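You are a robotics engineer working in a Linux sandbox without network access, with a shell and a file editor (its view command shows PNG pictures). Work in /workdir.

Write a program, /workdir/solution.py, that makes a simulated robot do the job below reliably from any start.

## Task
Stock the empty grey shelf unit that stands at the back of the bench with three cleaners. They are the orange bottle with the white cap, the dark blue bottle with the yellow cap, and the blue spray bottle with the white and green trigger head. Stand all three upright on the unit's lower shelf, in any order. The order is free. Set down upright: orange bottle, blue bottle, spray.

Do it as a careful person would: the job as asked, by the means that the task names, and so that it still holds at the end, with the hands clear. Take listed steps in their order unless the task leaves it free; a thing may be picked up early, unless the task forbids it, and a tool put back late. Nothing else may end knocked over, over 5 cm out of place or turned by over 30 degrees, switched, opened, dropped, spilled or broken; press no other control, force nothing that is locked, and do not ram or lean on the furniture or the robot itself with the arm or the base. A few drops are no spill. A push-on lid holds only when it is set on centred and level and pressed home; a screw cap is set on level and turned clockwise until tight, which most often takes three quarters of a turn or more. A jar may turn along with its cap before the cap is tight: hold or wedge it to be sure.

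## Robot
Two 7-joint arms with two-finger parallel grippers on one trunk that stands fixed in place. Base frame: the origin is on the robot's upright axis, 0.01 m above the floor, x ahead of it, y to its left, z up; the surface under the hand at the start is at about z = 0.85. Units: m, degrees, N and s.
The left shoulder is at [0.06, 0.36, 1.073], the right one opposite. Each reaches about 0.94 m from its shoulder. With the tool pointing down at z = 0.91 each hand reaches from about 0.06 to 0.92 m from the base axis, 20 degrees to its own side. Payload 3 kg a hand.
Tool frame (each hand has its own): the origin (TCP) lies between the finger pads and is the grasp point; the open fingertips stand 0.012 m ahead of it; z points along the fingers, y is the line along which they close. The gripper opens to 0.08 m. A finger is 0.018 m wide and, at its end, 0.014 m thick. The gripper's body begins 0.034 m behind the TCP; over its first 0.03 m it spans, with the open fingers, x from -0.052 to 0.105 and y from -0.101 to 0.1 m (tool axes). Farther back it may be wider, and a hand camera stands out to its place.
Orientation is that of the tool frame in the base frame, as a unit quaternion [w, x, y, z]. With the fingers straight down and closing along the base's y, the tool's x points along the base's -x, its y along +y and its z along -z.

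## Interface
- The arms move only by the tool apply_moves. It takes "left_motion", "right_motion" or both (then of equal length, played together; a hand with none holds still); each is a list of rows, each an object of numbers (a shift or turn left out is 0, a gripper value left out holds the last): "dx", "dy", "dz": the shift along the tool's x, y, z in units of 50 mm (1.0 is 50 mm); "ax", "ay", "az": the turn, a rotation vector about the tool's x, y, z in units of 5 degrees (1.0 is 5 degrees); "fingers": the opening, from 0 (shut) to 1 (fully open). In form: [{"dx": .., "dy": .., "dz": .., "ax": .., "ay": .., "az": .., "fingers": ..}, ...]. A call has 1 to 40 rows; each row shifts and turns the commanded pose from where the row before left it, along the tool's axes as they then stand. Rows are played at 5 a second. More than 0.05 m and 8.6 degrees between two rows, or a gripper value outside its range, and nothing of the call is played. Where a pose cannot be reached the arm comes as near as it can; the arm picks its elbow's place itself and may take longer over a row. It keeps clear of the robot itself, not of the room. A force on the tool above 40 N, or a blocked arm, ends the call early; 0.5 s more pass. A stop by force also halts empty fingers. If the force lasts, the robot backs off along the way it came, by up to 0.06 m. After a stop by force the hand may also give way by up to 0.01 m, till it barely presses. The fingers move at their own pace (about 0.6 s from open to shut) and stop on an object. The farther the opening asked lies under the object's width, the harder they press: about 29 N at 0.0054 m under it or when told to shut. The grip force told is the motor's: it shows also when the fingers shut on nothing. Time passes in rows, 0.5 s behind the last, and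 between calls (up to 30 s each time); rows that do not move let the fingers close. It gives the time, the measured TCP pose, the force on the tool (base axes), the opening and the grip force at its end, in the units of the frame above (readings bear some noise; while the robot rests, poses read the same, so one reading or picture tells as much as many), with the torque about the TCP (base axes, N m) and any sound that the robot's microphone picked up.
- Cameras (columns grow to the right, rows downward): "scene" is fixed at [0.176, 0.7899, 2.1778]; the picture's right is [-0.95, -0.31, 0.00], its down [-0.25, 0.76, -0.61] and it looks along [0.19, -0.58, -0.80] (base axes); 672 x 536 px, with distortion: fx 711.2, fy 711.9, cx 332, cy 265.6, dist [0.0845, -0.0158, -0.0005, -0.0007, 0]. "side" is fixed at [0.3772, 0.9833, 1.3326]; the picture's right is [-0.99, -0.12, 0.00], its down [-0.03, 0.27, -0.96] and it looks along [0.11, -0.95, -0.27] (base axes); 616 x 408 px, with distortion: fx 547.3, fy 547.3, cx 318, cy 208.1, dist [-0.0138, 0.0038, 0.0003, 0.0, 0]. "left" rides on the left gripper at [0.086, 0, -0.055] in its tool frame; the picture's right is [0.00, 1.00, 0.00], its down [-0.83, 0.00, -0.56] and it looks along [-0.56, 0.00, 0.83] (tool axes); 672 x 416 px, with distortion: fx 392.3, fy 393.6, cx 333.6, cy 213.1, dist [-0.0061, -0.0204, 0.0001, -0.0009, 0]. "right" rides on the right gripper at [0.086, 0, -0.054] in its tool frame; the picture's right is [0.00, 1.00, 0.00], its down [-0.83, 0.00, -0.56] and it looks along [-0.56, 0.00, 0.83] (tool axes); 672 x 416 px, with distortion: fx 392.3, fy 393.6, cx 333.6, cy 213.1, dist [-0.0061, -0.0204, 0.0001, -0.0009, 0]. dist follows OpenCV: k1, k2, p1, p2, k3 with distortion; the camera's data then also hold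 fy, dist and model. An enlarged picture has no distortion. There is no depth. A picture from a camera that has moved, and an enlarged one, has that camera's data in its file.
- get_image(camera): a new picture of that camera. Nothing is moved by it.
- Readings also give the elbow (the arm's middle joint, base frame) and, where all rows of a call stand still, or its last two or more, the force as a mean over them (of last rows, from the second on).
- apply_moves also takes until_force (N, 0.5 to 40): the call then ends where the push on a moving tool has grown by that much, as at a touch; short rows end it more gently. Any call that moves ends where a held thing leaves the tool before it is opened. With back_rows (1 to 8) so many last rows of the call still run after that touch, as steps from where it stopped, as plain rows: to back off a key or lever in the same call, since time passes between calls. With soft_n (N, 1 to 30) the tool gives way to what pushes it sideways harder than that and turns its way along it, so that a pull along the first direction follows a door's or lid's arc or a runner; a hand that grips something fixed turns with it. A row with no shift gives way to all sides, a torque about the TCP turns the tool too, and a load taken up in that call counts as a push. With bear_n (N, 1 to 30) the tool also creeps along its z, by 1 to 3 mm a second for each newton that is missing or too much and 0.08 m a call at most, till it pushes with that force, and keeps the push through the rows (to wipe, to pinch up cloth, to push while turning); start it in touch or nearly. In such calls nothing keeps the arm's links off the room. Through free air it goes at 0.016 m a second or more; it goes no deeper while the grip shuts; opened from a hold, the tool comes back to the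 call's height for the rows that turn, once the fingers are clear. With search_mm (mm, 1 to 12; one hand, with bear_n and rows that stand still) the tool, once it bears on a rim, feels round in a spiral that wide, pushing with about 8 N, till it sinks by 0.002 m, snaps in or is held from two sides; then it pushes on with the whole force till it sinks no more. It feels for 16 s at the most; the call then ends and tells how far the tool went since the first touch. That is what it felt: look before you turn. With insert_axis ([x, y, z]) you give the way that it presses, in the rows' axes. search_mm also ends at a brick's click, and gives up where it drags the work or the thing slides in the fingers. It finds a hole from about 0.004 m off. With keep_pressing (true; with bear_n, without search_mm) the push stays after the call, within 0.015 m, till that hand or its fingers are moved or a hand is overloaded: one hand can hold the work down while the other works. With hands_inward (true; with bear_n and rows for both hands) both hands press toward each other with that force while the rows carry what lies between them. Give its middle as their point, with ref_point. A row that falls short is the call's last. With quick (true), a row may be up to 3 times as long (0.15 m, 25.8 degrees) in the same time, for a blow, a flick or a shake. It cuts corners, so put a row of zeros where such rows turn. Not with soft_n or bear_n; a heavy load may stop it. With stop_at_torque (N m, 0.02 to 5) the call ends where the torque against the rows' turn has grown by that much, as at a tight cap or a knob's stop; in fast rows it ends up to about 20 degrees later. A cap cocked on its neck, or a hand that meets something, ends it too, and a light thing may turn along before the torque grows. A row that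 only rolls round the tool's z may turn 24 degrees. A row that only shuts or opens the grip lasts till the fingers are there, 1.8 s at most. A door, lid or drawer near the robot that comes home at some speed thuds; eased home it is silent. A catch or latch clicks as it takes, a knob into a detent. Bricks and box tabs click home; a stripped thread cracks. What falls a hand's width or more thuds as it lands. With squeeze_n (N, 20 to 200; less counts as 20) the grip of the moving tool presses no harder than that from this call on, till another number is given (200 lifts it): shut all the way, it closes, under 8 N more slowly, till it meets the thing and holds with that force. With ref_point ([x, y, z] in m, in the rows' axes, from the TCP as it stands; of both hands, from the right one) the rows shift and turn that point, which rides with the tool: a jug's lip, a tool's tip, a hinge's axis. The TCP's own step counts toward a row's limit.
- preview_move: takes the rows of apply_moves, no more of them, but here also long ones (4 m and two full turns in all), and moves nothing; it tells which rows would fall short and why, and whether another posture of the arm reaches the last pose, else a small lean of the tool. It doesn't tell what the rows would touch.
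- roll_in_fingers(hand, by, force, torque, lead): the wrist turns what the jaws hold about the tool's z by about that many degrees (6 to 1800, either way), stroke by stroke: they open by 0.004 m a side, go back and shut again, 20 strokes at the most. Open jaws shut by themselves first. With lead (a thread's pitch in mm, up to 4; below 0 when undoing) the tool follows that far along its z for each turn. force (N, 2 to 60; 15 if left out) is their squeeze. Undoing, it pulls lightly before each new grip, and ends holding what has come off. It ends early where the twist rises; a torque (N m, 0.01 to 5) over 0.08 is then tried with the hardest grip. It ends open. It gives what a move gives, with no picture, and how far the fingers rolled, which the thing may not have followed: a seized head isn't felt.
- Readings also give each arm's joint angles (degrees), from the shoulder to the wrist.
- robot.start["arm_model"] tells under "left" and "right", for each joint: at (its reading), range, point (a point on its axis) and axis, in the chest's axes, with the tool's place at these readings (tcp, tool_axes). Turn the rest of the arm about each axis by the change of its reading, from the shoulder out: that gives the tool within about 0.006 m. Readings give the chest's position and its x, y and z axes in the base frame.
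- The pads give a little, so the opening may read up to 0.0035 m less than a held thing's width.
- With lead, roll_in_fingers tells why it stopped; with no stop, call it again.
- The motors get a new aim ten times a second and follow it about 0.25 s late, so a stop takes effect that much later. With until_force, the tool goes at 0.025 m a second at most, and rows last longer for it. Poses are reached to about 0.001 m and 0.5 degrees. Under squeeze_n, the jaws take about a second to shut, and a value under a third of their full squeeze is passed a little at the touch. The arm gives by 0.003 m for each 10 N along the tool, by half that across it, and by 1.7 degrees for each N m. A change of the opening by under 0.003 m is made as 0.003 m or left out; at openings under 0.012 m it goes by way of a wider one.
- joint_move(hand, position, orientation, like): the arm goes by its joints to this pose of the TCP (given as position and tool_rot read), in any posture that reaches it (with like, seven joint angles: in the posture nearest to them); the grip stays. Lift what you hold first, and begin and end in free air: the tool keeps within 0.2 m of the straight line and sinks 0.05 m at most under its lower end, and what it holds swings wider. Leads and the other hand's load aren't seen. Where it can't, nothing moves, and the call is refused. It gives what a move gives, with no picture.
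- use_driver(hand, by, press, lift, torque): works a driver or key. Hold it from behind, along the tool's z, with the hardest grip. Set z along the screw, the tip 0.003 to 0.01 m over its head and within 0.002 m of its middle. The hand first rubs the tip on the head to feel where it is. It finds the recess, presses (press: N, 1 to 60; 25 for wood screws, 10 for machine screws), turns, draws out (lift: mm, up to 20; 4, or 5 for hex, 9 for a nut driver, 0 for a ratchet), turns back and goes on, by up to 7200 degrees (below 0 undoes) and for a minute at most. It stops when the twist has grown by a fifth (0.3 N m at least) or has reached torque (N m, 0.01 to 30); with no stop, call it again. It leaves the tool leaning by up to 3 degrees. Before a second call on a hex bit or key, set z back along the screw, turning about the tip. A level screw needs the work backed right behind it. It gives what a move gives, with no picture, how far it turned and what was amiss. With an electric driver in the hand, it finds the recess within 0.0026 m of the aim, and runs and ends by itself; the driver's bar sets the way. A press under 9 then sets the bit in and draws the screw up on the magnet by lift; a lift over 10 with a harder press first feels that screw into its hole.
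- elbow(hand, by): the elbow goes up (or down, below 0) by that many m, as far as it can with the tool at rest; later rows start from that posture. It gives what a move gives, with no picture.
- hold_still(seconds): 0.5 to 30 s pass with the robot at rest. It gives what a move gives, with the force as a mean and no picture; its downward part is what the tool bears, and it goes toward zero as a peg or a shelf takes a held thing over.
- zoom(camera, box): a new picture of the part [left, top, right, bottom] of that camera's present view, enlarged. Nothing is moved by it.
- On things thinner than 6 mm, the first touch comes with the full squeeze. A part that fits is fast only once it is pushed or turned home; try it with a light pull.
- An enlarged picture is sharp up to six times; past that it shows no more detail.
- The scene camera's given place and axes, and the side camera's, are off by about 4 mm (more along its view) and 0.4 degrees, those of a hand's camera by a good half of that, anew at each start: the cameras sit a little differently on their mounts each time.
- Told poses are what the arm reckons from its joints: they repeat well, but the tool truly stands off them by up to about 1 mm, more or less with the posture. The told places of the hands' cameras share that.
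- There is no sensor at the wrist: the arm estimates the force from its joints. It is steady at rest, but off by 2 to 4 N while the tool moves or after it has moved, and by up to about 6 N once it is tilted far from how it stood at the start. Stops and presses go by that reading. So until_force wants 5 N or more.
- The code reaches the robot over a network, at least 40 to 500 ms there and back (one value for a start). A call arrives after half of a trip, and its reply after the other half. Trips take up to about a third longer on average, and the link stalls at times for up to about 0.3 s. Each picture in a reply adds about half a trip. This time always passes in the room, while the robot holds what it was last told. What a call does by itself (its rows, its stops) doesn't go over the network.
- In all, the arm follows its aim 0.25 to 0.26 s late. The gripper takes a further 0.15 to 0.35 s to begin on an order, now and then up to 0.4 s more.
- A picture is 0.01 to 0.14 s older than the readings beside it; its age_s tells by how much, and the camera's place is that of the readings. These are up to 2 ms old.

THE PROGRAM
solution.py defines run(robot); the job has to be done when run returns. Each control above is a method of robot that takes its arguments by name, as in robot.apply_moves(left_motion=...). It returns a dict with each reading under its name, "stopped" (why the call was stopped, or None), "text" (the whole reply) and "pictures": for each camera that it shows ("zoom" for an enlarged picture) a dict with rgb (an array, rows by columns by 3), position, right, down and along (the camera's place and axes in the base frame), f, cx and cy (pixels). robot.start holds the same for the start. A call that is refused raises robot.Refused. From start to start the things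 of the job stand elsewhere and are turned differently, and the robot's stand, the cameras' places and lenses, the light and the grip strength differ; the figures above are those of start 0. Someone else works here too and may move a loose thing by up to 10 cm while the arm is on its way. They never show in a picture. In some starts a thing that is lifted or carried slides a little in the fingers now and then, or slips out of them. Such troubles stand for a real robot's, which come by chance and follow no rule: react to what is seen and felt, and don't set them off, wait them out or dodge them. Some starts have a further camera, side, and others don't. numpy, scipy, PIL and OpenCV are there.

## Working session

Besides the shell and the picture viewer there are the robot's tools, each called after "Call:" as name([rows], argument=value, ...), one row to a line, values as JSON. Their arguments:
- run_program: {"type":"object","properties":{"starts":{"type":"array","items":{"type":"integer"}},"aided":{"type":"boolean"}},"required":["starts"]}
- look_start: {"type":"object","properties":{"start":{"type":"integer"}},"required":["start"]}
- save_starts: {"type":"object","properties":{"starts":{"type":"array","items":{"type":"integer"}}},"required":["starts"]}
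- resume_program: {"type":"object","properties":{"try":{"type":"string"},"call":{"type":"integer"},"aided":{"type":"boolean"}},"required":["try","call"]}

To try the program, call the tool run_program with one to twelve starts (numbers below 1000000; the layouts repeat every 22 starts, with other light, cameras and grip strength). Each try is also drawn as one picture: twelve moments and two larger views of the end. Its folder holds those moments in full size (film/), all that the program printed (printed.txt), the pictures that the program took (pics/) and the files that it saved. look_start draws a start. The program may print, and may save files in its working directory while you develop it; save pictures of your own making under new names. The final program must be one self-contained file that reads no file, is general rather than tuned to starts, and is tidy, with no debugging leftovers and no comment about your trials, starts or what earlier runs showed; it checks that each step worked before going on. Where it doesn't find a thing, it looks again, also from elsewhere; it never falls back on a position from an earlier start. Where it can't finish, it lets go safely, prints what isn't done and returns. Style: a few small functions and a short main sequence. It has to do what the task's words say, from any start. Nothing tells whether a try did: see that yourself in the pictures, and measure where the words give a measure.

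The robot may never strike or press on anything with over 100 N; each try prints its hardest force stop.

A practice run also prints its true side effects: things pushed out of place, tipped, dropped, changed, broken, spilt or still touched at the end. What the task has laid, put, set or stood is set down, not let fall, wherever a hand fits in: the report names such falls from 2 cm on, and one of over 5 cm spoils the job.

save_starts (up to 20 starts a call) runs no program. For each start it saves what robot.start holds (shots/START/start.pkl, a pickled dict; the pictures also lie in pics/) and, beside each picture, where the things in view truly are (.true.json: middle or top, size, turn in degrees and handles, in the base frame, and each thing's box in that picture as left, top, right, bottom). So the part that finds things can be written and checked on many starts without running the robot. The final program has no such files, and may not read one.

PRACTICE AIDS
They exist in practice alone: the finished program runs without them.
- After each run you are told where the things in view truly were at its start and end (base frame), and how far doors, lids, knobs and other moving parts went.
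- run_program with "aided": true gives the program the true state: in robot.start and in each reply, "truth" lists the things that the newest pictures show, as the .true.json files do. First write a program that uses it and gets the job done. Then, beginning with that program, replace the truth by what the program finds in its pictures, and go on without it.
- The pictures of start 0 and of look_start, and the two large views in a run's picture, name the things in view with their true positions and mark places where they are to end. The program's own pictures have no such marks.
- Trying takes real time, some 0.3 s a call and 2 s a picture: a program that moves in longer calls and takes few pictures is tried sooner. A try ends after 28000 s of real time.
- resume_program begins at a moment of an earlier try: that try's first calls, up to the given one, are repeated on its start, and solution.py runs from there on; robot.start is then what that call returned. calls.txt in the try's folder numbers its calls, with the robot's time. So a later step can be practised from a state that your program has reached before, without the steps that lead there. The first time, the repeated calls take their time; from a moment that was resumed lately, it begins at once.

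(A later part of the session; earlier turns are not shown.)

```bash
cd /workdir; ls; ls runs | tail -30; cat dev/motion.py
```

```text
dev
pics
runs
shots
solution.py
start0
012_start4
013_start1
013_start2
013_start3
013_start5
013_start6
013_start7
013_start8
013_start9
014_start10
014_start11
014_start12
014_start13
014_start14
014_start15
014_start16
014_start17
014_start18
014_start19
014_start20
014_start21
015_start17
016_start1
016_start17
016_start7
016_start9
017_start1
017_start17
017_start6
017_start7
import itertools
from collections import namedtuple

import cv2
import numpy as np
from scipy.spatial.transform import Rotation

# ---------------------------------------------------------------- shapes

HANDS = {"left": 1, "right": -1}
UP = np.array([0.0, 0.0, 1.0])

# The shelf unit in its own frame: origin on the lower board's middle, x inward, y to the left.
LOWER, HEADROOM, TOP, FRONT, BACK, SIDE = 0.07, 0.311, 0.43, -0.079, 0.08, 0.308
ROOM = [((-0.66, 0.3), (-2, 0.34), (-0.2, -LOWER)),           # bench
        ((FRONT, BACK), (-SIDE, SIDE), (-LOWER, 0)),          # lower board
        ((FRONT, BACK), (-SIDE, SIDE), (HEADROOM, TOP)),      # upper board
        ((FRONT, BACK), (SIDE - .01, SIDE), (-LOWER, TOP)),   # side panels
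        ((FRONT, BACK), (-SIDE, .01 - SIDE), (-LOWER, TOP)),
        ((BACK, 0.3), (-2, 2), (-1, 1)),                      # wall
        ((-0.34, 0.3), (0.6, 2), (-1, 1.2)),                  # racking
        ((-0.25, 0.1), (-0.7, -0.41), (-LOWER, 0.15))]        # labeller
PITCH = 0.125
CLEAR_BENCH = np.array([-.37, -.15, -LOWER]), np.eye(3), np.array([.25, .45, .01])

# A grip on a standing bottle: height over its foot, stand-off from its axis, dip of the tool, headings against
# its wide side, and a penalty. Only grips on the flat faces fit under the upper board.
Grip = namedtuple("Grip", "height standoff dip headings penalty")
ALONG, ASKEW, ACROSS, ROUND = (0, 180), (-12, 12, 168, 192), (70, 90, 110, 250, 270, 290), tuple(range(0, 360, 30))
Bottle = namedtuple("Bottle", "boxes faces tops necks")
BOTTLES = {
    "orange bottle": Bottle(
        boxes=[((0, 0, .099), (.044, .023, .099)), ((0, 0, .215), (.019, .019, .015))],
        faces=[Grip(.160, .019, 22, ALONG, 0), Grip(.168, .020, 35, ALONG, .1), Grip(.168, .020, 35, ASKEW, 2)],
        tops=[Grip(.210, 0, 90, ROUND, .1), Grip(.210, 0, 65, ROUND, .2), Grip(.212, 0, 40, ROUND, .4)],
        necks=[.212]),
    "blue bottle": Bottle(
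        boxes=[((0, 0, .07), (.04, .023, .07)), ((0, 0, .178), (.022, .016, .038))],
        faces=[Grip(.112, .013, 22, ALONG, 0), Grip(.112, .020, 35, ALONG, .1), Grip(.112, .020, 35, ASKEW, 2)],
        tops=[Grip(.188, 0, 90, ROUND, .2), Grip(.187, 0, 65, ROUND, .2), Grip(.184, 0, 40, ROUND, .3)],
        necks=[.184, .15]),
    "spray": Bottle(
        boxes=[((0, 0, .095), (.042, .024, .095)), ((-.008, 0, .224), (.051, .016, .034))],
        faces=[Grip(.108, .016, 22, ALONG, 0), Grip(.105, .023, 35, ALONG, .1), Grip(.105, .023, 35, ASKEW, 2)],
        tops=[Grip(.239, 0, 90, ALONG, .1), Grip(.243, 0, 65, ALONG, .2), Grip(.162, .004, 18, ACROSS, .5)],
        necks=[.16, .145]),
}

# The hand as balls (x, y, z, radius) in its tool frame: body, camera, box, wrist; and the open fingers.
PALM = np.array([(0, y, z, r) for y in (-.08, -.04, 0, .04, .08) for z, r in ((-.055, .023), (-.078, .028))]
                + [(.09, 0, -.066, .023), (.05, 0, -.085, .02), (-.036, 0, -.054, .021), (-.036, 0, -.076, .021)]
                + [(0, 0, z, .048) for z in (-.125, -.165, -.205, -.25)] + [(0, -.055, -.12, .035)])
HAND = np.vstack([PALM, [(0, s * y, z, r) for s in (-1, 1) for y, z, r in ((.047, 0, .006), (.053, -.02, .01))]])


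# ---------------------------------------------------------------- geometry
# A tool pose is (x, y, z, heading, dip): the fingers always close along a level line.
# A place is (origin, axes); a bottle's origin is the middle of its foot.

def spin(degrees):
    c, s = np.cos(np.radians(degrees)), np.sin(np.radians(degrees))
    return np.array([[c, -s, 0], [s, c, 0], [0, 0, 1]])


def wrap(degrees):
    return (degrees + 180) % 360 - 180


def bearing(vector):
    return np.degrees(np.arctan2(vector[1], vector[0]))


def grid(*ranges):
    return np.stack(np.meshgrid(*ranges), -1).reshape(-1, len(ranges))


def tool_axes(poses):
    h, d = np.radians(poses[..., 3]), np.radians(poses[..., 4])
    z = np.stack([np.cos(h) * np.cos(d), np.sin(h) * np.cos(d), -np.sin(d)], -1)
    y = np.stack([-np.sin(h), np.cos(h), 0 * h], -1)
    return np.stack([np.cross(y, z), y, z], -1)


def between(keys, step=0.03, turn=6.0):
    poses = [np.array(keys[0], float)]
    for a, b in zip(keys, keys[1:]):
        rows = max(np.linalg.norm(b[:3] - a[:3]) / step, np.linalg.norm(b[3:] - a[3:]) / turn)
        poses += list(np.linspace(a, b, int(np.ceil(rows)) + 1)[1:])
    return np.array(poses)


def shifted(pose, by):
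    return pose + np.r_[by, 0, 0]


def mirrored(pose, hand):
    return np.multiply(pose, (1, HANDS[hand], 1, HANDS[hand], 1))


def upright(place):
    return place[1][2, 2] > 0.985


def waist(place):
    return place[0] + 0.13 * place[1][:, 2]


def local(point, shelf):
    return (point[:3] - shelf[0]) @ shelf[1]


def shelved(place, shelf):
    x, y, z = local(place[0], shelf)
    return upright(place) and FRONT + 0.025 < x < BACK and abs(y) < SIDE and abs(z) < 0.015


def placed(balls, origins, axes):
    """The balls of a moving frame at all of its places."""
    middles = origins[:, None] + balls[:, :3] @ axes.transpose(0, 2, 1)
    return np.c_[middles.reshape(-1, 3), np.tile(balls[:, 3], len(origins))]


def gaps(balls, boxes):
    """For each box (middle, axes, half sizes), the least distance of the balls from it."""
    outside = np.array([np.abs((balls[:, :3] - middle) @ axes) - half for middle, axes, half in boxes])
    return (np.linalg.norm(np.maximum(outside, 0), axis=2) + np.minimum(outside.max(2), 0) - balls[:, 3]).min(1)


def boxes_at(place, boxes):
    return [(place[0] + place[1] @ middle, place[1], np.array(half)) for middle, half in boxes]


def bottle_balls(name):
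    return np.array([(m[0] + x, 0, m[2] + z, h[1]) for m, h in BOTTLES[name].boxes
                     for x in np.linspace(-1, 1, 3) * (h[0] - h[1]) for z in np.linspace(-1, 1, 4) * max(h[2] - h[1], 0)])


class Arm:
    """The kinematics of one arm, to tell beforehand whether it can follow a path."""

    def __init__(self, start, hand):
        model = start["arm_model"][hand]
        self.zero, self.limits = np.radians(model["at"]), np.radians(model["range"])
        self.points = np.array(model["point"]) + start["chest position"]
        self.axes = np.array(model["axis"]) / np.linalg.norm(model["axis"], axis=1, keepdims=True)
        self.tcp, self.tool = np.add(model["tcp"], start["chest position"]), np.array(model["tool_axes"]).T
        self.rest = self.follow(self.zero, between([np.r_[self.tcp, 0, 90], mirrored(PARK, hand)]))[-1]

    def forward(self, angles):
        turns = Rotation.from_rotvec(self.axes * (angles - self.zero)[:, None]).as_matrix()
        R, t, points, axes = np.eye(3), np.zeros(3), [], []
        for point, axis, turn in zip(self.points, self.axes, turns):
            points.append(R @ point + t)
            axes.append(R @ axis)
            R = R @ turn
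            t = points[-1] - R @ point
        return R @ self.tcp + t, R @ self.tool, np.array(points), np.array(axes)

    def follow(self, angles, poses):
        """Joint angles along the poses, or None where a joint nears its limit or the reach ends."""
        track = []
        for pose, aim in zip(poses, tool_axes(poses)):
            for _ in range(8):
                p, R, points, axes = self.forward(angles)
                error = np.r_[pose[:3] - p, 0.3 * cv2.Rodrigues(aim @ R.T)[0].ravel()]
                if np.linalg.norm(error) < 0.002:
                    break
                J = np.c_[np.cross(axes, p - points), 0.3 * axes].T
                angles = angles + J.T @ np.linalg.solve(J @ J.T + 1e-4 * np.eye(6), error)
            else:
                return None
            room = np.degrees(np.minimum(angles - self.limits[:, 0], self.limits[:, 1] - angles))
            if room.min() < 6 or np.degrees(angles[3]) < 38:
                return None
            track.append(angles)
        return np.array(track)

    def balls(self, angles):
        _, _, points, axes = self.forward(angles)
        wrist = [(*(points[5] + s * axes[5]), 0.058) for s in (-0.06, 0, 0.06)]
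        return np.array(wrist + [(*p, 0.08) for p in np.linspace(points[5], points[3], 6)[1:]])


# ---------------------------------------------------------------- planning

PARK = (0.30, 0.33, 1.45, -20, 100)
LOW = 0.03
World = namedtuple("World", "shelf places clutter")
# carry: the tool's key poses from the grip to the set-down, the last one straight under the one before.
Move = namedtuple("Move", "name hand carry cost")


def way_out(pose, hand, shelf):
    """Key poses from a grip back to the parking pose: off the bottle, clear of the shelf unit, up."""
    way = tool_axes(pose)[:, 2]
    if way[2] > -0.62:
        way = way * (1, 1, 0) / np.hypot(*way[:2])
    back = shifted(pose, -0.07 * way)
    out = shifted(back, -shelf[1][:, 0] * max(local(back, shelf)[0] + 0.23, 0))
    return [back, out, np.r_[out[:2], shelf[0][2] + 0.32, out[3:]], mirrored(PARK, hand)]


def grip_pose(foot, heading, grip):
    return np.r_[foot + spin(heading) @ (-grip.standoff, 0, grip.height), heading, grip.dip]


def natural(heading, hand):
    """The heading within the turn that this hand's wrist is likeliest to reach."""
    return wrap(heading + 30 * HANDS[hand]) - 30 * HANDS[hand]


def in_range(pose, hand):
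    return -135 < pose[3] * HANDS[hand] < 75


def holds(name, world, arms, grips):
    """The ways (hand, grip, pose, penalty) in which these arms can get at a standing bottle and lift it."""
    foot, axes = world.places[name]
    found = []
    for hand, grip in itertools.product(arms, grips):
        for turn in grip.headings:
            take = grip_pose(foot, natural(bearing(axes[:, 0]) + turn, hand), grip)
            if in_range(take, hand) and works(Move(name, hand, [take, shifted(take, LOW * UP), take], 0), world, arms):
                found.append((hand, grip, take, grip.penalty + 0.3 * abs(np.sin(np.radians(turn)))))
    return found


def routes(start, end):
    """Ways across the bench from one pose to another: low and straight, low with a bend, or over everything."""
    a, b = shifted(start, LOW * UP), shifted(end, LOW * UP)
    yield [a, b], 0
    for side in (-0.1, 0.1):
        yield [a, shifted((a + b) / 2, spin(bearing(b - a)) @ (0, side, 0)), b], 0.25
    for lift, risk in ((0.095, 0.5), (0.29, 5)):
        yield [shifted(start, lift * UP), shifted(end, lift * UP)], risk


def shelvings(name, ways, world):
    """Moves that take a standing bottle by its flat faces and set it on the lower board."""
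    origin, axes = world.shelf
    for (hand, grip, take, penalty), slot, slant in itertools.product(ways, open_slots(world), (4, 14, 24, 34, 44)):
        if grip in BOTTLES[name].faces:
            put = grip_pose(origin + axes @ (-0.01, slot, 0), bearing(axes[:, 0]) - slant * HANDS[hand], grip)
            over = shifted(put, 0.024 * UP)
            before = shifted(over, -0.145 * axes[:, 0])
            cost = penalty + np.linalg.norm(before[:2] - take[:2]) + (abs(put[3] - take[3]) + slant) / 400
            for route, risk in routes(take, np.r_[before[:2], take[2:]]):
                yield Move(name, hand, [take, *route, before, over, put], cost + risk)


def shifts(name, ways, world, goal):
    """Moves that set a standing bottle down elsewhere on the bench."""
    for (hand, grip, take, penalty), flip in itertools.product(ways, (0, 180)):
        turn = wrap(bearing(goal[1][:, 0]) - bearing(world.places[name][1][:, 0]) + flip)
        put = grip_pose(goal[0], take[3] + turn, grip)
        if in_range(put, hand):
            for route, risk in routes(take, put):
                yield Move(name, hand, [take, *route, put], penalty + risk + abs(turn) / 600)


def by_the_neck(name, world, stages):
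    """Moves that lead a fallen bottle by its neck through stages (place of its foot's lower edge, turn, rise)."""
    toward = bearing(world.places[name][1][:, 2])
    for hand, neck, sense, lean in itertools.product(HANDS, BOTTLES[name].necks, (-1, 1), range(-40, 41, 10)):
        carry = []
        for edge, turn, rise in stages:
            ahead, up, _ = spin(rise) @ (neck, 0.021, 0)
            carry.append(np.r_[edge + spin(toward + turn) @ (ahead, 0, up), natural(toward + 90 + 90 * sense, hand) + turn,
                               90 + lean + sense * rise])
        if all(in_range(pose, hand) for pose in carry):
            yield Move(name, hand, carry + carry[-1:], max(abs(pose[4] - 90) for pose in carry) / 200 - 10 * neck + 3)


def lying(name, world):
    foot, axis = world.places[name][0], world.places[name][1][:, 2]
    floor = world.shelf[0][2] - (LOWER if local(foot, world.shelf)[0] < FRONT else 0)
    return np.r_[foot[:2] + 0.021 * axis[2] * axis[:2] / np.hypot(*axis[:2]), floor], 0, np.degrees(np.arcsin(axis[2]))


def raising(name, world, arms):
    """A move that tips a fallen bottle up about the edge of its foot."""
    edge, _, rise = lying(name, world)
    if gaps(np.r_[local(edge, world.shelf), 0][None], [CLEAR_BENCH]) < 0:
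        return cheapest(by_the_neck(name, world, [(edge, 0, r) for r in np.linspace(rise, 87, 7)]), world, arms)


def dragging(name, world, arms):
    """A move that drags a fallen bottle to where it can be raised."""
    edge, _, rise = lying(name, world)
    goals = [(world.shelf[0] + world.shelf[1] @ (x, y, -LOWER), turn)
             for x, y, turn in grid(np.arange(-.54, -.2, .08), np.arange(-.3, .25, .1), (-90, -45, 0, 45, 90))]
    for goal, turn in sorted(goals, key=lambda g: np.linalg.norm(g[0] - edge) + abs(g[1]) / 300)[:60]:
        stages = [(edge, 0, rise), (edge, 0, rise + 5), (np.r_[goal[:2], edge[2]], turn, rise + 5), (goal, turn, 1)]
        move = cheapest(by_the_neck(name, world, stages), world, arms)
        if move and raising(name, after(move, world), arms):
            return move


def carried(place, poses):
    """The places of a bottle along poses, gripped at the first of them."""
    turns = tool_axes(poses) @ tool_axes(poses[0]).T
    return poses[:, :3] + turns @ (place[0] - poses[0, :3]), turns @ place[1]


def after(move, world):
    feet, axes = carried(world.places[move.name], np.array(move.carry))
    return world._replace(places={**world.places, move.name: (feet[-1], axes[-1])})


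def works(move, world, arms, margin=0.012):
    """Whether the arm can make the move with the bottle, the hand and the forearm clear of everything."""
    name, hand, carry, _ = move
    place, shape = world.places[name], BOTTLES[name].boxes
    things = boxes_at(world.shelf, [(np.mean(spans, 1), np.ptp(spans, axis=1) / 2) for spans in ROOM]) + world.clutter
    things += [box for other, at in world.places.items() if other != name for box in boxes_at(at, BOTTLES[other].boxes)]
    feet, axes = carried(place, between(carry[:-1]))
    load = placed(bottle_balls(name), feet, axes)
    at_rest = gaps(load[:len(load) // len(feet)], things[1:])
    if np.any(gaps(load, things[1:]) < np.minimum(margin, at_rest - 0.003)):
        return False
    come, leave = way_out(carry[0], hand, world.shelf)[::-1], way_out(carry[-1], hand, world.shelf)
    for keys, own in ((come, place), (leave, after(move, world).places[name])):
        poses = between(keys)
        if gaps(placed(HAND, poses[:, :3], tool_axes(poses)), boxes_at(own, shape)).min() < 0.005:
            return False
    if not upright(place) and gaps(placed(PALM, carry[0][None, :3], tool_axes(carry[0])[None]), boxes_at(place, shape)).min() < 0:
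        return False
    poses = between(come + carry + leave)
    body = placed(HAND, poses[:, :3], tool_axes(poses))
    track = arms[hand].follow(arms[hand].rest, poses) if gaps(body, things).min() >= margin else None
    if track is None:
        return False
    links, side = np.vstack([arms[hand].balls(angles) for angles in track]), (np.zeros(3), np.diag([1, HANDS[hand], 1]))
    other_arm = boxes_at(side, [((.02, -.36, 1), (.16, .13, .5)), ((.2, -.36, 1.65), (.22, .16, .24))])
    own_base = boxes_at(side, [((.04, .36, .9), (.13, .13, .3))])
    return (gaps(links, things).min() >= margin and gaps(np.vstack([body, links]), other_arm).min() > 0
            and gaps(np.vstack([body, load]), own_base).min() > 0)


def cheapest(moves, world, arms, limit=99):
    return next((m for m in sorted(moves, key=lambda m: m.cost) if m.cost < limit and works(m, world, arms)), None)


def open_slots(world):
    """The slot nearest the robot's midline comes first, then neighbours: the hand needs room on its outer side."""
    filled = [local(place[0], world.shelf)[1] for place in world.places.values() if shelved(place, world.shelf)]
    if not filled:
        return [PITCH * np.clip(np.round(-(world.shelf[0][1]) / PITCH), -1, 1)]
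    return [y for f in filled for y in (f - PITCH, f + PITCH) if abs(y) < 0.18 and np.abs(np.subtract(filled, y)).min() > 0.11]


def all_holds(world, arms):
    return {name: holds(name, world, arms, BOTTLES[name].faces + BOTTLES[name].tops)
            for name, place in world.places.items() if upright(place) and not shelved(place, world.shelf)}


def ready(name, hand, goal, world, arms):
    """Whether this hand could shelve the bottle from there, even if it stood turned a little."""
    worlds = [world._replace(places={**world.places, name: (goal[0], goal[1] @ spin(turn))}) for turn in (0, -6, 6)]
    return all(cheapest(shelvings(name, holds(name, w, {hand: arms[hand]}, BOTTLES[name].faces[:2]), w), w, arms, 1) for w in worlds)


def toward_shelf(world, arms, ways, limit):
    """A move that shelves a bottle, or else one that sets it down in front of the shelf, turned so that the next can."""
    origin, axes = world.shelf
    move = cheapest([m for name in ways for m in shelvings(name, ways[name], world)], world, arms, limit)
    goals = []
    for name, hand, x, y, slant in itertools.product(ways, HANDS, (-.2, -.27, -.35), (-.14, -.07, 0, .07, .14), (42, 60, 22)):
        goal = origin + axes @ (x, y + np.mean(open_slots(world)), -LOWER), axes @ spin(-slant * HANDS[hand])
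        goals.append((np.linalg.norm(goal[0] - world.places[name][0]) + np.hypot(x + .2, y), name, hand, goal))
    for _, name, hand, goal in sorted(goals, key=lambda g: g[0]):
        if not move and ways[name] and ready(name, hand, goal, world, arms):
            move = cheapest(shifts(name, ways[name], world, goal), world, arms, limit)
    return move


def out_of_the_way(world, arms, ways, limit):
    """A move that sets a bottle aside so that one of them can go toward the shelf."""
    rng = np.random.default_rng(0)
    for _, name in itertools.product(range(8), ways):
        spot = world.shelf[0] + world.shelf[1] @ (rng.uniform(-.56, -.2), rng.uniform(-.38, .26), -LOWER)
        move = cheapest(shifts(name, ways[name], world, (spot, spin(rng.uniform(0, 180)))), world, arms, limit)
        if move and toward_shelf(after(move, world), arms, all_holds(after(move, world), arms), limit):
            return move


def next_move(world, arms):
    move, ways = None, all_holds(world, arms)
    for plan, name in itertools.product((raising, dragging), world.places):
        move = move or (not upright(world.places[name]) and plan(name, world, arms))
    for limit, plan in ((2, toward_shelf), (5, toward_shelf), (5, out_of_the_way), (99, toward_shelf), (99, out_of_the_way)):
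        move = move or plan(world, arms, ways, limit)
    return move
```

```bash
cd /workdir/dev; cat main.py; cat hooks.py; cat topple.py; cat build.py
```

```text
from vision import *

# ---------------------------------------------------------------- acting

OPEN = 0.08
SURVEY = [(0.28, 0.30, 1.52, -42, 84), (0.44, 0.40, 1.50, -88, 85), (0.42, 0.22, 1.42, -18, 72)]
ELSEWHERE = [(0.50, 0.20, 1.37, -10, 62), (0.38, 0.20, 1.47, -10, 103), (0.40, 0.30, 1.47, 40, 90)]


class Rig:
    """The robot with its latest readings, moved in tool poses."""

    def __init__(self, robot):
        self.robot, self.now, self.whites = robot, robot.start, {}
        self.arms = {hand: Arm(robot.start, hand) for hand in HANDS}

    def frame(self, hand):
        w, *xyz = self.now[hand + "_tool_rot"]
        return np.array(self.now[hand + "_position"]), Rotation.from_quat([*xyz, w]).as_matrix()

    def pose(self, hand):
        position, axes = self.frame(hand)
        heading = natural(bearing(axes[:, 1]) - 90, hand)
        ahead, _, rise = axes[:, 2] @ spin(heading)
        return np.r_[position, heading, 90 + bearing((-rise, -ahead))]

    def gap(self, hand):
        return self.now[hand + "_finger_gap"]

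    def holding(self, hand):
        return self.now[hand + "_grip_force"] > 5 and 0.012 < self.gap(hand) < 0.07

    def rows(self, hand, poses):
        """The steps from where the hand is through the poses, and one more to settle."""
        (position, axes), rows = self.frame(hand), []
        for pose, aim in zip(poses, tool_axes(poses)):
            step = np.r_[(pose[:3] - position) @ axes / 0.05, Rotation.from_matrix(axes.T @ aim).as_rotvec(degrees=True) / 5]
            rows.append(dict(zip(("dx", "dy", "dz", "ax", "ay", "az"), step.tolist())))
            position, axes = pose[:3], aim
        rows.append({"dx": 0})
        if self.holding(hand):
            # Fingers aimed just under the width hold as firmly as shut ones, but don't shoot a sliding bottle out.
            rows[0]["fingers"] = (self.gap(hand) - 0.0035) / OPEN
        return rows

    def go(self, hand, keys, step=0.04, turn=7, **options):
        """Moves a hand through key poses; tells whether it got there without a stop."""
        poses = between([self.pose(hand), *keys], step, turn)
        for first in range(1, len(poses), 39):
            part = poses[first:first + 39]
            self.now = self.robot.apply_moves(**{hand + "_motion": self.rows(hand, part)}, **options)
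            if self.now["stopped"] or np.linalg.norm((self.pose(hand) - part[-1])[:3]) > 0.015:
                return False
        return True

    def both_to(self, pose):
        ends = {hand: [self.pose(hand), mirrored(pose, hand)] for hand in HANDS}
        rows = max(len(between(keys, 0.04, 7)) for keys in ends.values())
        self.now = self.robot.apply_moves(**{hand + "_motion": self.rows(hand, np.linspace(*ends[hand], rows)[1:]) for hand in HANDS})

    def fingers(self, hand, gap):
        self.now = self.robot.apply_moves(**{hand + "_motion": [{"fingers": gap / OPEN}]})

    def home(self, hand):
        """Parks the arm in the posture that its moves are planned from."""
        rest, park = np.degrees(self.arms[hand].rest), mirrored(PARK, hand)
        if np.abs(rest - self.now[hand + "_joint angles"]).max() > 3:
            *xyz, w = Rotation.from_matrix(tool_axes(park)).as_quat().tolist()
            self.now = self.robot.joint_move(hand=hand, position=park[:3].tolist(), orientation=[w, *xyz], like=rest.tolist())

    def look(self, hand):
        picture = self.robot.get_image(camera=hand)["pictures"][hand]
        return View(picture, self.whites.setdefault(hand, white_of(picture)))


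def survey(rig, shelf=None):
    """Looks the bench and the shelf over, from further places if something is missed. Returns the world and the views."""
    views = []
    for poses in (SURVEY, ELSEWHERE):
        for pose in poses:
            rig.both_to(pose)
            views += [rig.look(hand) for hand in HANDS]
        shelf = shelf or find_shelf(views)
        places = find_bottles(views, shelf) if shelf else {}
        if len(places) == len(BOTTLES):
            break
    rig.both_to(PARK)
    return World(shelf, places, find_carton(views, shelf) if shelf else []), views


def take(rig, move, world, views, confirmed):
    """Goes to the bottle, checks that it is still there and grips it. Returns the poses to carry it through, or None."""
    name, hand, carry, _ = move
    back, out, up, _ = way_out(carry[0], hand, world.shelf)
    rig.home(hand)
    if not rig.go(hand, [up, out, back]):
        return None
    close, seen = rig.look(hand), world.places[name]
    if not confirmed and not still_there(close, name, seen):
        return None
    error = (waist(fit_bottle(views + [close], name, seen, (.008, .006, .004, .004))[0]) - waist(seen)) * (1, 1, 0)
    back, grip, *carry = [shifted(pose, error) for pose in [back, *carry]]
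    if not rig.go(hand, [back, grip], 0.02):
        return None
    rig.fingers(hand, 0)
    return carry if rig.holding(hand) else None


def still_there(view, name, place):
    return fit_bottle([view], name, place, [0.005])[1] > 0.17


def bring(rig, hand, carry):
    """Carries the held bottle and sets it down by feel; at once, if it slides while low over the bench."""
    width, start = rig.gap(hand), rig.pose(hand)[2]
    for pose in between(carry[:-1], 0.13, 30):
        if not rig.go(hand, [pose], 0.02, 5) or not rig.holding(hand):
            break
        if abs(rig.gap(hand) - width) > 0.0025 and pose[2] < start + LOW + 0.003:
            break
    for _ in range(2):
        if rig.holding(hand) and abs(rig.pose(hand)[2] - carry[-1][2]) > 0.008:
            rig.go(hand, [shifted(rig.pose(hand), -0.13 * UP)], 0.005, until_force=8)


def let_go(rig, hand, shelf):
    rig.fingers(hand, OPEN)
    back, *rest = way_out(rig.pose(hand), hand, shelf)
    rig.go(hand, [back], 0.02)
    rig.go(hand, rest)


def run(robot):
    rig = Rig(robot)
    world, views = survey(rig)
    confirmed = False
    for _ in range(20):
        move = world.shelf and next_move(world, rig.arms)
        if not move:
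            break
        carry = take(rig, move, world, views, confirmed)
        confirmed = not carry
        if carry:
            bring(rig, move.hand, carry)
        let_go(rig, move.hand, world.shelf)
        views.clear()
        world, views = survey(rig, world.shelf)
    missing = [name for name in BOTTLES if name not in world.places or not shelved(world.places[name], world.shelf)]
    print("Not on the lower shelf: " + ", ".join(missing) if missing else "All three cleaners stand on the lower shelf.")

# ---------------------------------------------------------------- DEV HOOKS
import pickle, time, traceback
NAMES={'orange bottle':'bathroom cleaner bottle','blue bottle':'toilet gel bottle','spray':'glass cleaner spray'}
LOG=open('log.txt','w'); TRUE={}; EVENTS=[]; STATE={'held':None,'hand':None,'calls':0}
np.set_printoptions(precision=0,suppress=True,linewidth=200)
def log(*a): print(*a,file=LOG,flush=True)
class Spy:
    def __init__(self,robot):
        self.r=robot; self.start=robot.start; self.Refused=robot.Refused; self.note(robot.start)
    def note(self,r):
        for t in r.get('truth',[]):
            o=TRUE.get(t['name'])
            if o and 'size' in t and 'centre' in t and 'cap' not in t['name'] and 'trigger' not in t['name'] and np.linalg.norm(np.subtract(o['centre'],t['centre']))>0.003 and t['name']!=NAMES.get(STATE['held']):
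                log('   MOVED',t['name'],o['centre'],o['yaw'],'->',t['centre'],t['yaw'],t.get('tilt'),'t',r.get('time'))
            TRUE[t['name']]=t
    def __getattr__(self,k):
        f=getattr(self.r,k)
        def call(**kw):
            r=f(**kw); STATE['calls']+=1; self.note(r)
            if r.get('stopped') and 'as much as was asked' not in r['stopped']: log('   STOP call',STATE['calls'],r['stopped'][:90])
            if k=='joint_move': log('   homed')
            if k=='apply_moves' and STATE['held'] and STATE['hand']+'_motion' in kw:
                h=STATE['hand']; t=TRUE.get(NAMES[STATE['held']]); s=f"   c{STATE['calls']} t={r['time']} z={r[h+'_position'][2]:.3f} gap={r[h+'_finger_gap']:.4f} g={r[h+'_grip_force']:.0f} Fz={r[h+'_ft_force'][2]}"
                if t:
                    w,*xyz=r[h+'_tool_rot']; A=Rotation.from_quat([*xyz,w]).as_matrix(); hd=bearing(A[:,1])-90
                    s+=f" rel={spin(hd).T@(np.array(t['centre'])-r[h+'_position'])*1000} yaw={wrap(t['yaw']-hd):.0f} tilt={t['tilt']}"
                log(s+(' touch' if r['stopped'] and 'until_force' in kw else ''))
            return r
        return call
def true_foot(n):
    t=TRUE[NAMES[n]]; p=np.array([*t['centre'][:2],t['foot_top_z'][0]])
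    return p+(spin(t['yaw'])[:,0]*0.0085 if n=='spray' else 0)
_View=View
class View(_View):
    def __init__(self,p,w): super().__init__(p,w); self.picture,self.white=p,w
def dump(kind,**kw):
    EVENTS.append(kind); pickle.dump(dict(kw,truth=dict(TRUE)),open(f'ev{len(EVENTS):02d}_{kind}.pkl','wb'))
def pack(views): return [({**v.picture,'rgb':cv2.imencode('.png',v.picture['rgb'])[1]},v.white) for v in views]
_survey,_take,_let_go,_next_move,_run,_still=survey,take,let_go,next_move,run,still_there
def survey(rig,shelf=None):
    W,views=_survey(rig,shelf); dump('survey',views=pack(views),world=tuple(W)); out=[]
    for n in BOTTLES:
        if n not in W.places: out.append(n[:3]+' NOT FOUND'); continue
        p=W.places[n]; s=f"{n[:3]} {'SHELF' if shelved(p,W.shelf) else 'up' if upright(p) else 'FALLEN'} {local(p[0],W.shelf)*1000}"
        if TRUE:
            t=TRUE[NAMES[n]]
            if t['tilt']<5: s+=f" err{(p[0]-true_foot(n))*1000} {(bearing(p[1][:,0])-t['yaw']+90)%180-90:.0f}"
            else: s+=f" tilt {np.degrees(np.arccos(min(1,p[1][2,2]))):.0f} true {t['tilt']} err{(p[0]+p[1][:,2]*t['size'][2]/2-t['centre'])*1000}"
        out.append(s)
    if TRUE and W.clutter: out.append(f"box{(W.clutter[0][0]-TRUE['boxed bulb']['centre'])[:2]*1000}")
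    log(f'SURVEY c{STATE["calls"]} ev{len(EVENTS)} n={len(views)}',' | '.join(out)); return W,views
def next_move(W,arms):
    t0=time.time(); m=_next_move(W,arms)
    if m: c=m.carry; log(f"MOVE {m.name} {m.hand} h{c[0][3]:.0f}>{c[-1][3]:.0f} d{c[0][4]:.0f}>{c[-1][4]:.0f} z{c[0][2]:.3f} cost {m.cost:.2f} to {local(after(m,W).places[m.name][0],W.shelf)*1000} {time.time()-t0:.0f}s")
    return m
def still_there(view,name,place):
    dump('close',views=pack([view]),name=name,place=place); r=_still(view,name,place); STATE['held']=name
    if not r: log('   NOT THERE')
    return r
def take(rig,move,W,views,c):
    STATE['hand']=move.hand; STATE['move']=move
    if c: STATE['held']=move.name
    return _take(rig,move,W,views,c)
def let_go(rig,hand,shelf):
    _let_go(rig,hand,shelf); STATE['held']=None
def run(robot):
    try: _run(Spy(robot))
    except Exception: log(traceback.format_exc()); raise

_let_go2=let_go; STATE['toppled']=False
def let_go(rig,hand,shelf):
    m=STATE['move']; p=rig.pose(hand)
    if not STATE['toppled'] and p[4]>50 and rig.holding(hand):
        STATE['toppled']=True; rng=np.random.default_rng(int(shelf[0][0]*1e6)); side=spin(TRUE[NAMES[m.name]]['yaw'])[:,1]*rng.choice([-1,1])
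        log('   TOPPLING'); rig.fingers(hand,OPEN); rig.go(hand,[shifted(p,0.04*UP),shifted(p,0.04*UP-side*0.04)]); rig.fingers(hand,0)
        rig.go(hand,[shifted(p,0.008*UP-side*0.04),shifted(p,side*0.05),shifted(p,0.04*UP)],0.02)
    _let_go2(rig,hand,shelf)
import sys,re
parts=[open('/workdir/dev/'+f).read() for f in ('motion.py','vision.py','main.py')]
s='\n\n'.join(re.sub(r'^from (motion|vision) import \*\n\n','',p) for p in parts)
for f in sys.argv[1:]: s+=open('/workdir/dev/'+f).read()
open('/workdir/solution.py','w').write(s); print(len(s.split('\n')),'lines')
```

```bash
cd /workdir/dev; cat vision.py
```

```text
from motion import *

# Hue from and to, least saturation and least chroma, after white balance.
COLOURS = {"orange": (-12, 22, .40, .20), "yellow": (27, 55, .50, .25), "green": (120, 172, .35, .10),
           "blue": (198, 235, .30, .18)}
# Colours along each bottle's axis, by height.
PROBES = {"orange bottle": {"orange": (.02, .06, .10, .14, .18)},
          "blue bottle": {"blue": (.03, .08, .12, .15), "yellow": (.187,)},
          "spray": {"blue": (.07, .10, .125, .15), "green": (.205,)}}
# Convex parts: the shade they have more of than their surroundings, and rings (z, half width, half thickness, x).
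PARTS = {
    "orange bottle": [("red", [(0, .040, .020, 0), (.006, .043, .0225, 0), (.17, .043, .0225, 0), (.187, .034, .021, 0), (.197, .019, .017, 0)]),
                      ("bright", [(.2, .018, .018, 0), (.23, .018, .018, 0)])],
    "blue bottle": [("blue", [(0, .037, .020, 0), (.006, .040, .0225, 0), (.11, .040, .0225, 0), (.14, .030, .019, 0), (.173, .012, .012, 0)]),
                    ("red", [(.175, .014, .014, 0), (.194, .014, .014, 0), (.213, .004, .004, .006)])],
    "spray": [("blue", [(.003, .039, .021, 0), (.08, .039, .021, 0), (.12, .032, .020, 0), (.158, .021, .018, 0)]),
              ("green", [(.196, .015, .015, 0), (.215, .015, .015, 0)]),
              ("green", [(.239, .007, .009, -.051), (.255, .007, .009, -.051)]),
              ("bright", [(.233, .044, .012, -.001), (.258, .040, .012, -.005)])],
}


def white_of(picture):
    pixels = picture["rgb"][:320:4, ::4].reshape(-1, 3)
    return np.median(pixels[pixels.min(1) >= np.percentile(pixels.min(1), 75)], 0)


class View:
    def __init__(self, picture, white):
        K = np.array([[picture["f"], 0, picture["cx"]], [0, picture.get("fy", picture["f"]), picture["cy"]], [0, 0, 1]])
        self.position, self.f = np.array(picture["position"]), picture["f"]
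        self.matrix = K @ np.array([picture[k] for k in ("right", "down", "along")])
        rgb = cv2.undistort(picture["rgb"], K, np.array(picture.get("dist", np.zeros(5)), float))
        rgb = cv2.GaussianBlur((rgb / white).astype(np.float32), (0, 0), 0.7)
        self.clear = np.zeros(rgb.shape[:2], np.uint8)
        self.clear[4:315, 4:-4] = self.clear[315:-4, 205:455] = 1
        hue, saturation, value = cv2.split(cv2.cvtColor(rgb, cv2.COLOR_RGB2HSV))
        self.blobs = {}
        for colour, (low, high, least, chroma) in COLOURS.items():
            mask = ((hue - low) % 360 < high - low) & (saturation > least) & (saturation * value > chroma)
            mask = cv2.dilate(cv2.erode(mask * self.clear, np.ones((3, 3))), np.ones((7, 7)))
            for contour in cv2.findContours(mask, cv2.RETR_EXTERNAL, cv2.CHAIN_APPROX_SIMPLE)[0]:
                cv2.fillConvexPoly(mask, cv2.convexHull(contour), 1)
            self.blobs[colour] = cv2.GaussianBlur(mask.astype(np.float32), (0, 0), 5) * self.clear
        r, g, b = cv2.split(rgb)
        self.shades = {"bright": np.log((r + g + b) / 3 + 0.1), "red": np.clip(2 * (r - b), .05, .8), "blue": np.clip(2 * (b - r), .05, .8),
                       "green": 2 * (2 * g - r - b), "slate": np.clip(5 * (b - r) / (b + r + .05), 0, 0.7)}
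        self.slopes = {}

    def project(self, points):
        p = (points - self.position) @ self.matrix.T
        return p[..., :2] / np.maximum(p[..., 2:], 0.02)

    def read(self, image, pixels):
        u, v = (np.clip(np.rint(pixels[..., k]), 0, image.shape[1 - k] - 1).astype(int) for k in (0, 1))
        return image[v, u]

    def steps(self, shade, blur, pixels, ways):
        """From 0 to 1: how clearly the shade steps up along these unit directions at these pixels."""
        if (shade, blur) not in self.slopes:
            down, right = np.gradient(cv2.GaussianBlur(self.shades[shade], (0, 0), blur))
            self.slopes[shade, blur] = (right + 1j * down) * self.clear * blur
        slope = self.read(self.slopes[shade, blur], pixels) * np.conj(ways)
        step = np.maximum(slope.real - np.abs(slope.imag), 0)
        return step / (step + 0.1)


def leftward(a, b):
    """Unit directions, as complex numbers, to the left of the lines from pixels a to pixels b."""
    way = (b - a) @ np.array([-1j, 1])
    return way / (np.abs(way) + 1e-9)


def edge_support(views, outlines, poses, blur):
    """How well an upright thing's outlines, which have more of a shade on their left, fit at each (x, y, z, turn)."""
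    axes = Rotation.from_euler("z", poses[:, 3:], degrees=True).as_matrix().transpose(0, 2, 1)
    support = []
    for view, (shade, corners) in itertools.product(views, outlines):
        for a, b in zip(corners, corners[1:]):
            pixels = view.project(poses[:, None, :3] + np.linspace(a, b, 12)[1:-1] @ axes)
            support.append(view.steps(shade, blur, pixels, leftward(pixels[:, :1], pixels[:, -1:])).mean(1))
    return np.mean(support, 0)


def fit_edges(views, outlines, poses, steps):
    best = poses[np.argmax(edge_support(views, outlines, poses, 4))]
    for shrink, blur in ((0.5, 3), (0.25, 2), (0.12, 1.5), (0.06, 1.5)):
        poses = best + np.unique(grid(*[np.arange(-3, 4)] * 4) * steps, axis=0) * shrink
        support = edge_support(views, outlines, poses, blur)
        best = poses[np.argmax(support)]
    return (best[:3], spin(best[3])), support.max()


def find_shelf(views):
    outlines = [("slate", [(FRONT, y, z) for y, z in ((SIDE, .4), (SIDE, .19), (SIDE, -.021), (0, -.021), (-SIDE, -.021), (-SIDE, .19), (-SIDE, .4))]),
                ("bright", [(FRONT, y, HEADROOM) for y in (SIDE, 0, -SIDE)])]
    poses = grid(np.arange(0.78, 1.02, .015), np.arange(-0.25, 0.36, .015), np.arange(0.90, 0.97, .015), np.arange(-15, 16, 3))
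    place, support = fit_edges(views, outlines, poses, (.015, .015, .015, 3))
    return place if support > 0.1 else None


def find_carton(views, shelf):
    lid = [(.03 * x, .03 * y, .115) for x, y in ((1, 1), (-1, 1), (-1, -1), (1, -1), (1, 1))]
    spots = shelf[0] + grid(np.arange(-0.6, -0.1, .008), np.arange(-0.42, 0.3, .008), [-LOWER]) @ shelf[1].T
    poses = np.vstack([np.c_[spots, np.full(len(spots), turn)] for turn in range(0, 90, 15)])
    place, support = fit_edges(views, [("bright", lid)], poses, (.01, .01, 0, 15))
    return boxes_at(place, [((0, 0, .0575), (.03, .03, .0575))]) if support > 0.1 else []


def rings(sections):
    circle = np.c_[np.cos(np.arange(24) * np.pi / 12), np.sin(np.arange(24) * np.pi / 12)]
    oval = np.sign(circle) * np.abs(circle) ** 0.85
    return np.vstack([np.c_[oval * (a, b) + (x, 0), np.full(len(oval), z)] for z, a, b, x in sections])


def outline_matches(view, name, place, reach):
    """Points of the bottle's outlines in a view, the planes through the edges seen near them, and their clarity."""
    free = view.clear.copy()
    parts = [(shade, place[0] + rings(sections) @ place[1].T) for shade, sections in PARTS[name]]
    for shade, points in sorted(parts, key=lambda part: np.linalg.norm(part[1].mean(0) - view.position)):
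        pixels = np.clip(view.project(points), -3000, 3000)
        hull = cv2.convexHull(pixels.astype(np.float32), clockwise=True, returnPoints=False)[:, 0]
        loop = np.r_[hull, hull[0]]
        scale = view.f / np.linalg.norm(points.mean(0) - view.position)
        length = np.r_[0, np.cumsum(np.linalg.norm(np.diff(pixels[loop], axis=0), axis=1))]
        at = np.arange(0, length[-1], 0.005 * scale)
        outline = np.stack([np.interp(at, length, c) for c in points[loop].T], -1)
        inward = leftward(pixels[loop[:-1]], pixels[loop[1:]])[np.searchsorted(length, at, "right") - 1]
        shown = view.read(free, view.project(outline)) > 0
        cv2.fillConvexPoly(free, np.rint(pixels[hull]).astype(np.int32), 0)
        outline, inward = outline[shown], inward[shown]
        normals, offsets = np.c_[inward.real, inward.imag], np.linspace(-1, 1, 25)
        lines = view.project(outline)[:, None] + (reach * scale * offsets)[:, None] * normals[:, None]
        steps = view.steps(shade, 1.5, lines, inward[:, None]) * (1 - 0.4 * offsets ** 2)
        found = lines[np.arange(len(lines)), steps.argmax(1)]
        planes = np.c_[normals, -(normals * found).sum(1)] @ view.matrix
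        planes /= np.linalg.norm(planes, axis=1, keepdims=True)
        yield np.c_[outline, planes, ((view.position - outline) * planes).sum(1), steps.max(1)]


def fit_bottle(views, name, place, reaches=(.02, .015, .012, .008, .006, .004, .004)):
    """The place nearby at which the bottle's outlines fit the pictures best, and how well they do."""
    foot, axes = place
    for reach in reaches:
        matches = np.vstack([m for view in views for m in outline_matches(view, name, (foot, axes), reach)])
        points, planes, offsets, clarity = matches[:, :3], matches[:, 3:6], matches[:, 6], matches[:, 7]
        middle = waist((foot, axes))
        J, step = np.c_[planes, np.cross(points - middle, planes) / 0.05], np.zeros(6)
        for _ in range(4):
            weights = clarity ** 2 / (1 + ((offsets - J @ step) / (0.4 * reach)) ** 2)
            step = np.linalg.solve(J.T * weights @ J + 0.05 * np.eye(6), J.T * weights @ offsets)
        turn = Rotation.from_rotvec(step[3:] / 0.05).as_matrix()
        foot, axes = middle + step[:3] + turn @ (foot - middle), turn @ axes
    return (foot, axes), clarity.sum() / (len(clarity) + 40)


def likeness(views, name, feet, ups):
    """How much of the bottle's colours the pictures show along its axis, for each foot and direction."""
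    shares = []
    for colour, heights in PROBES[name].items():
        shown = hits = 0
        for view, height in itertools.product(views, heights):
            pixels = view.project(feet + height * ups)
            shown, hits = shown + view.read(view.clear, pixels) / len(heights), hits + view.read(view.blobs[colour], pixels)
        shares.append(hits / len(heights) / (shown + 0.7))
    return np.prod(shares, 0) ** (1 / len(shares))


def resting_places(shelf, standing):
    """Feet and axis directions of a bottle that stands, or that lies or leans, on the bench or the lower board."""
    step = 0.01 if standing else 0.02
    spots = np.vstack([grid(np.arange(-0.75, FRONT, step), np.arange(-0.65, 0.4, step), [-LOWER]),
                       grid(np.arange(FRONT, BACK, step), np.arange(-SIDE, SIDE, step), [0])])
    spots = shelf[0] + spots @ shelf[1].T
    ups = [UP] if standing else [spin(a) @ (np.cos(rise), 0, np.sin(rise)) for a in range(0, 360, 15) for rise in (0, 0.4)]
    return np.tile(spots + UP * (0 if standing else 0.023), (len(ups), 1)), np.repeat(ups, len(spots), 0)


def candidates(views, name, shelf, standing):
    """Fits of the bottle, with their scores, from the places where its colours show best."""
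    feet, ups = resting_places(shelf, standing)
    score = likeness(views, name, feet, ups)
    for _ in range(2):
        k = np.argmax(score)
        if score[k] > 0.15:
            across = np.array([0, 1.0, 0]) if standing else np.cross(UP, ups[k]) / np.hypot(*ups[k, :2])
            axes = np.c_[across, np.cross(ups[k], across), ups[k]]
            for roll in range(0, 360, 45):
                place, clarity = fit_bottle(views, name, (feet[k], axes @ spin(roll)))
                yield clarity * np.sqrt(likeness(views, name, place[0], place[1][:, 2])), place
            score[(np.linalg.norm(feet - feet[k], axis=1) < 0.06) & (ups @ ups[k] > 0.7)] = 0


def find_bottles(views, shelf):
    places = {}
    for name in BOTTLES:
        fits = [fit for standing in (True, False) for fit in candidates(views, name, shelf, standing)]
        score, place = max(fits, key=lambda fit: fit[0], default=(0, None))
        if score > 0.2:
            floor = shelf[0][2] - (LOWER if local(place[0], shelf)[2] < -LOWER / 2 else 0)
            places[name] = (np.r_[waist(place)[:2], floor], spin(bearing(place[1][:, 0]))) if upright(place) else place
    return places
```

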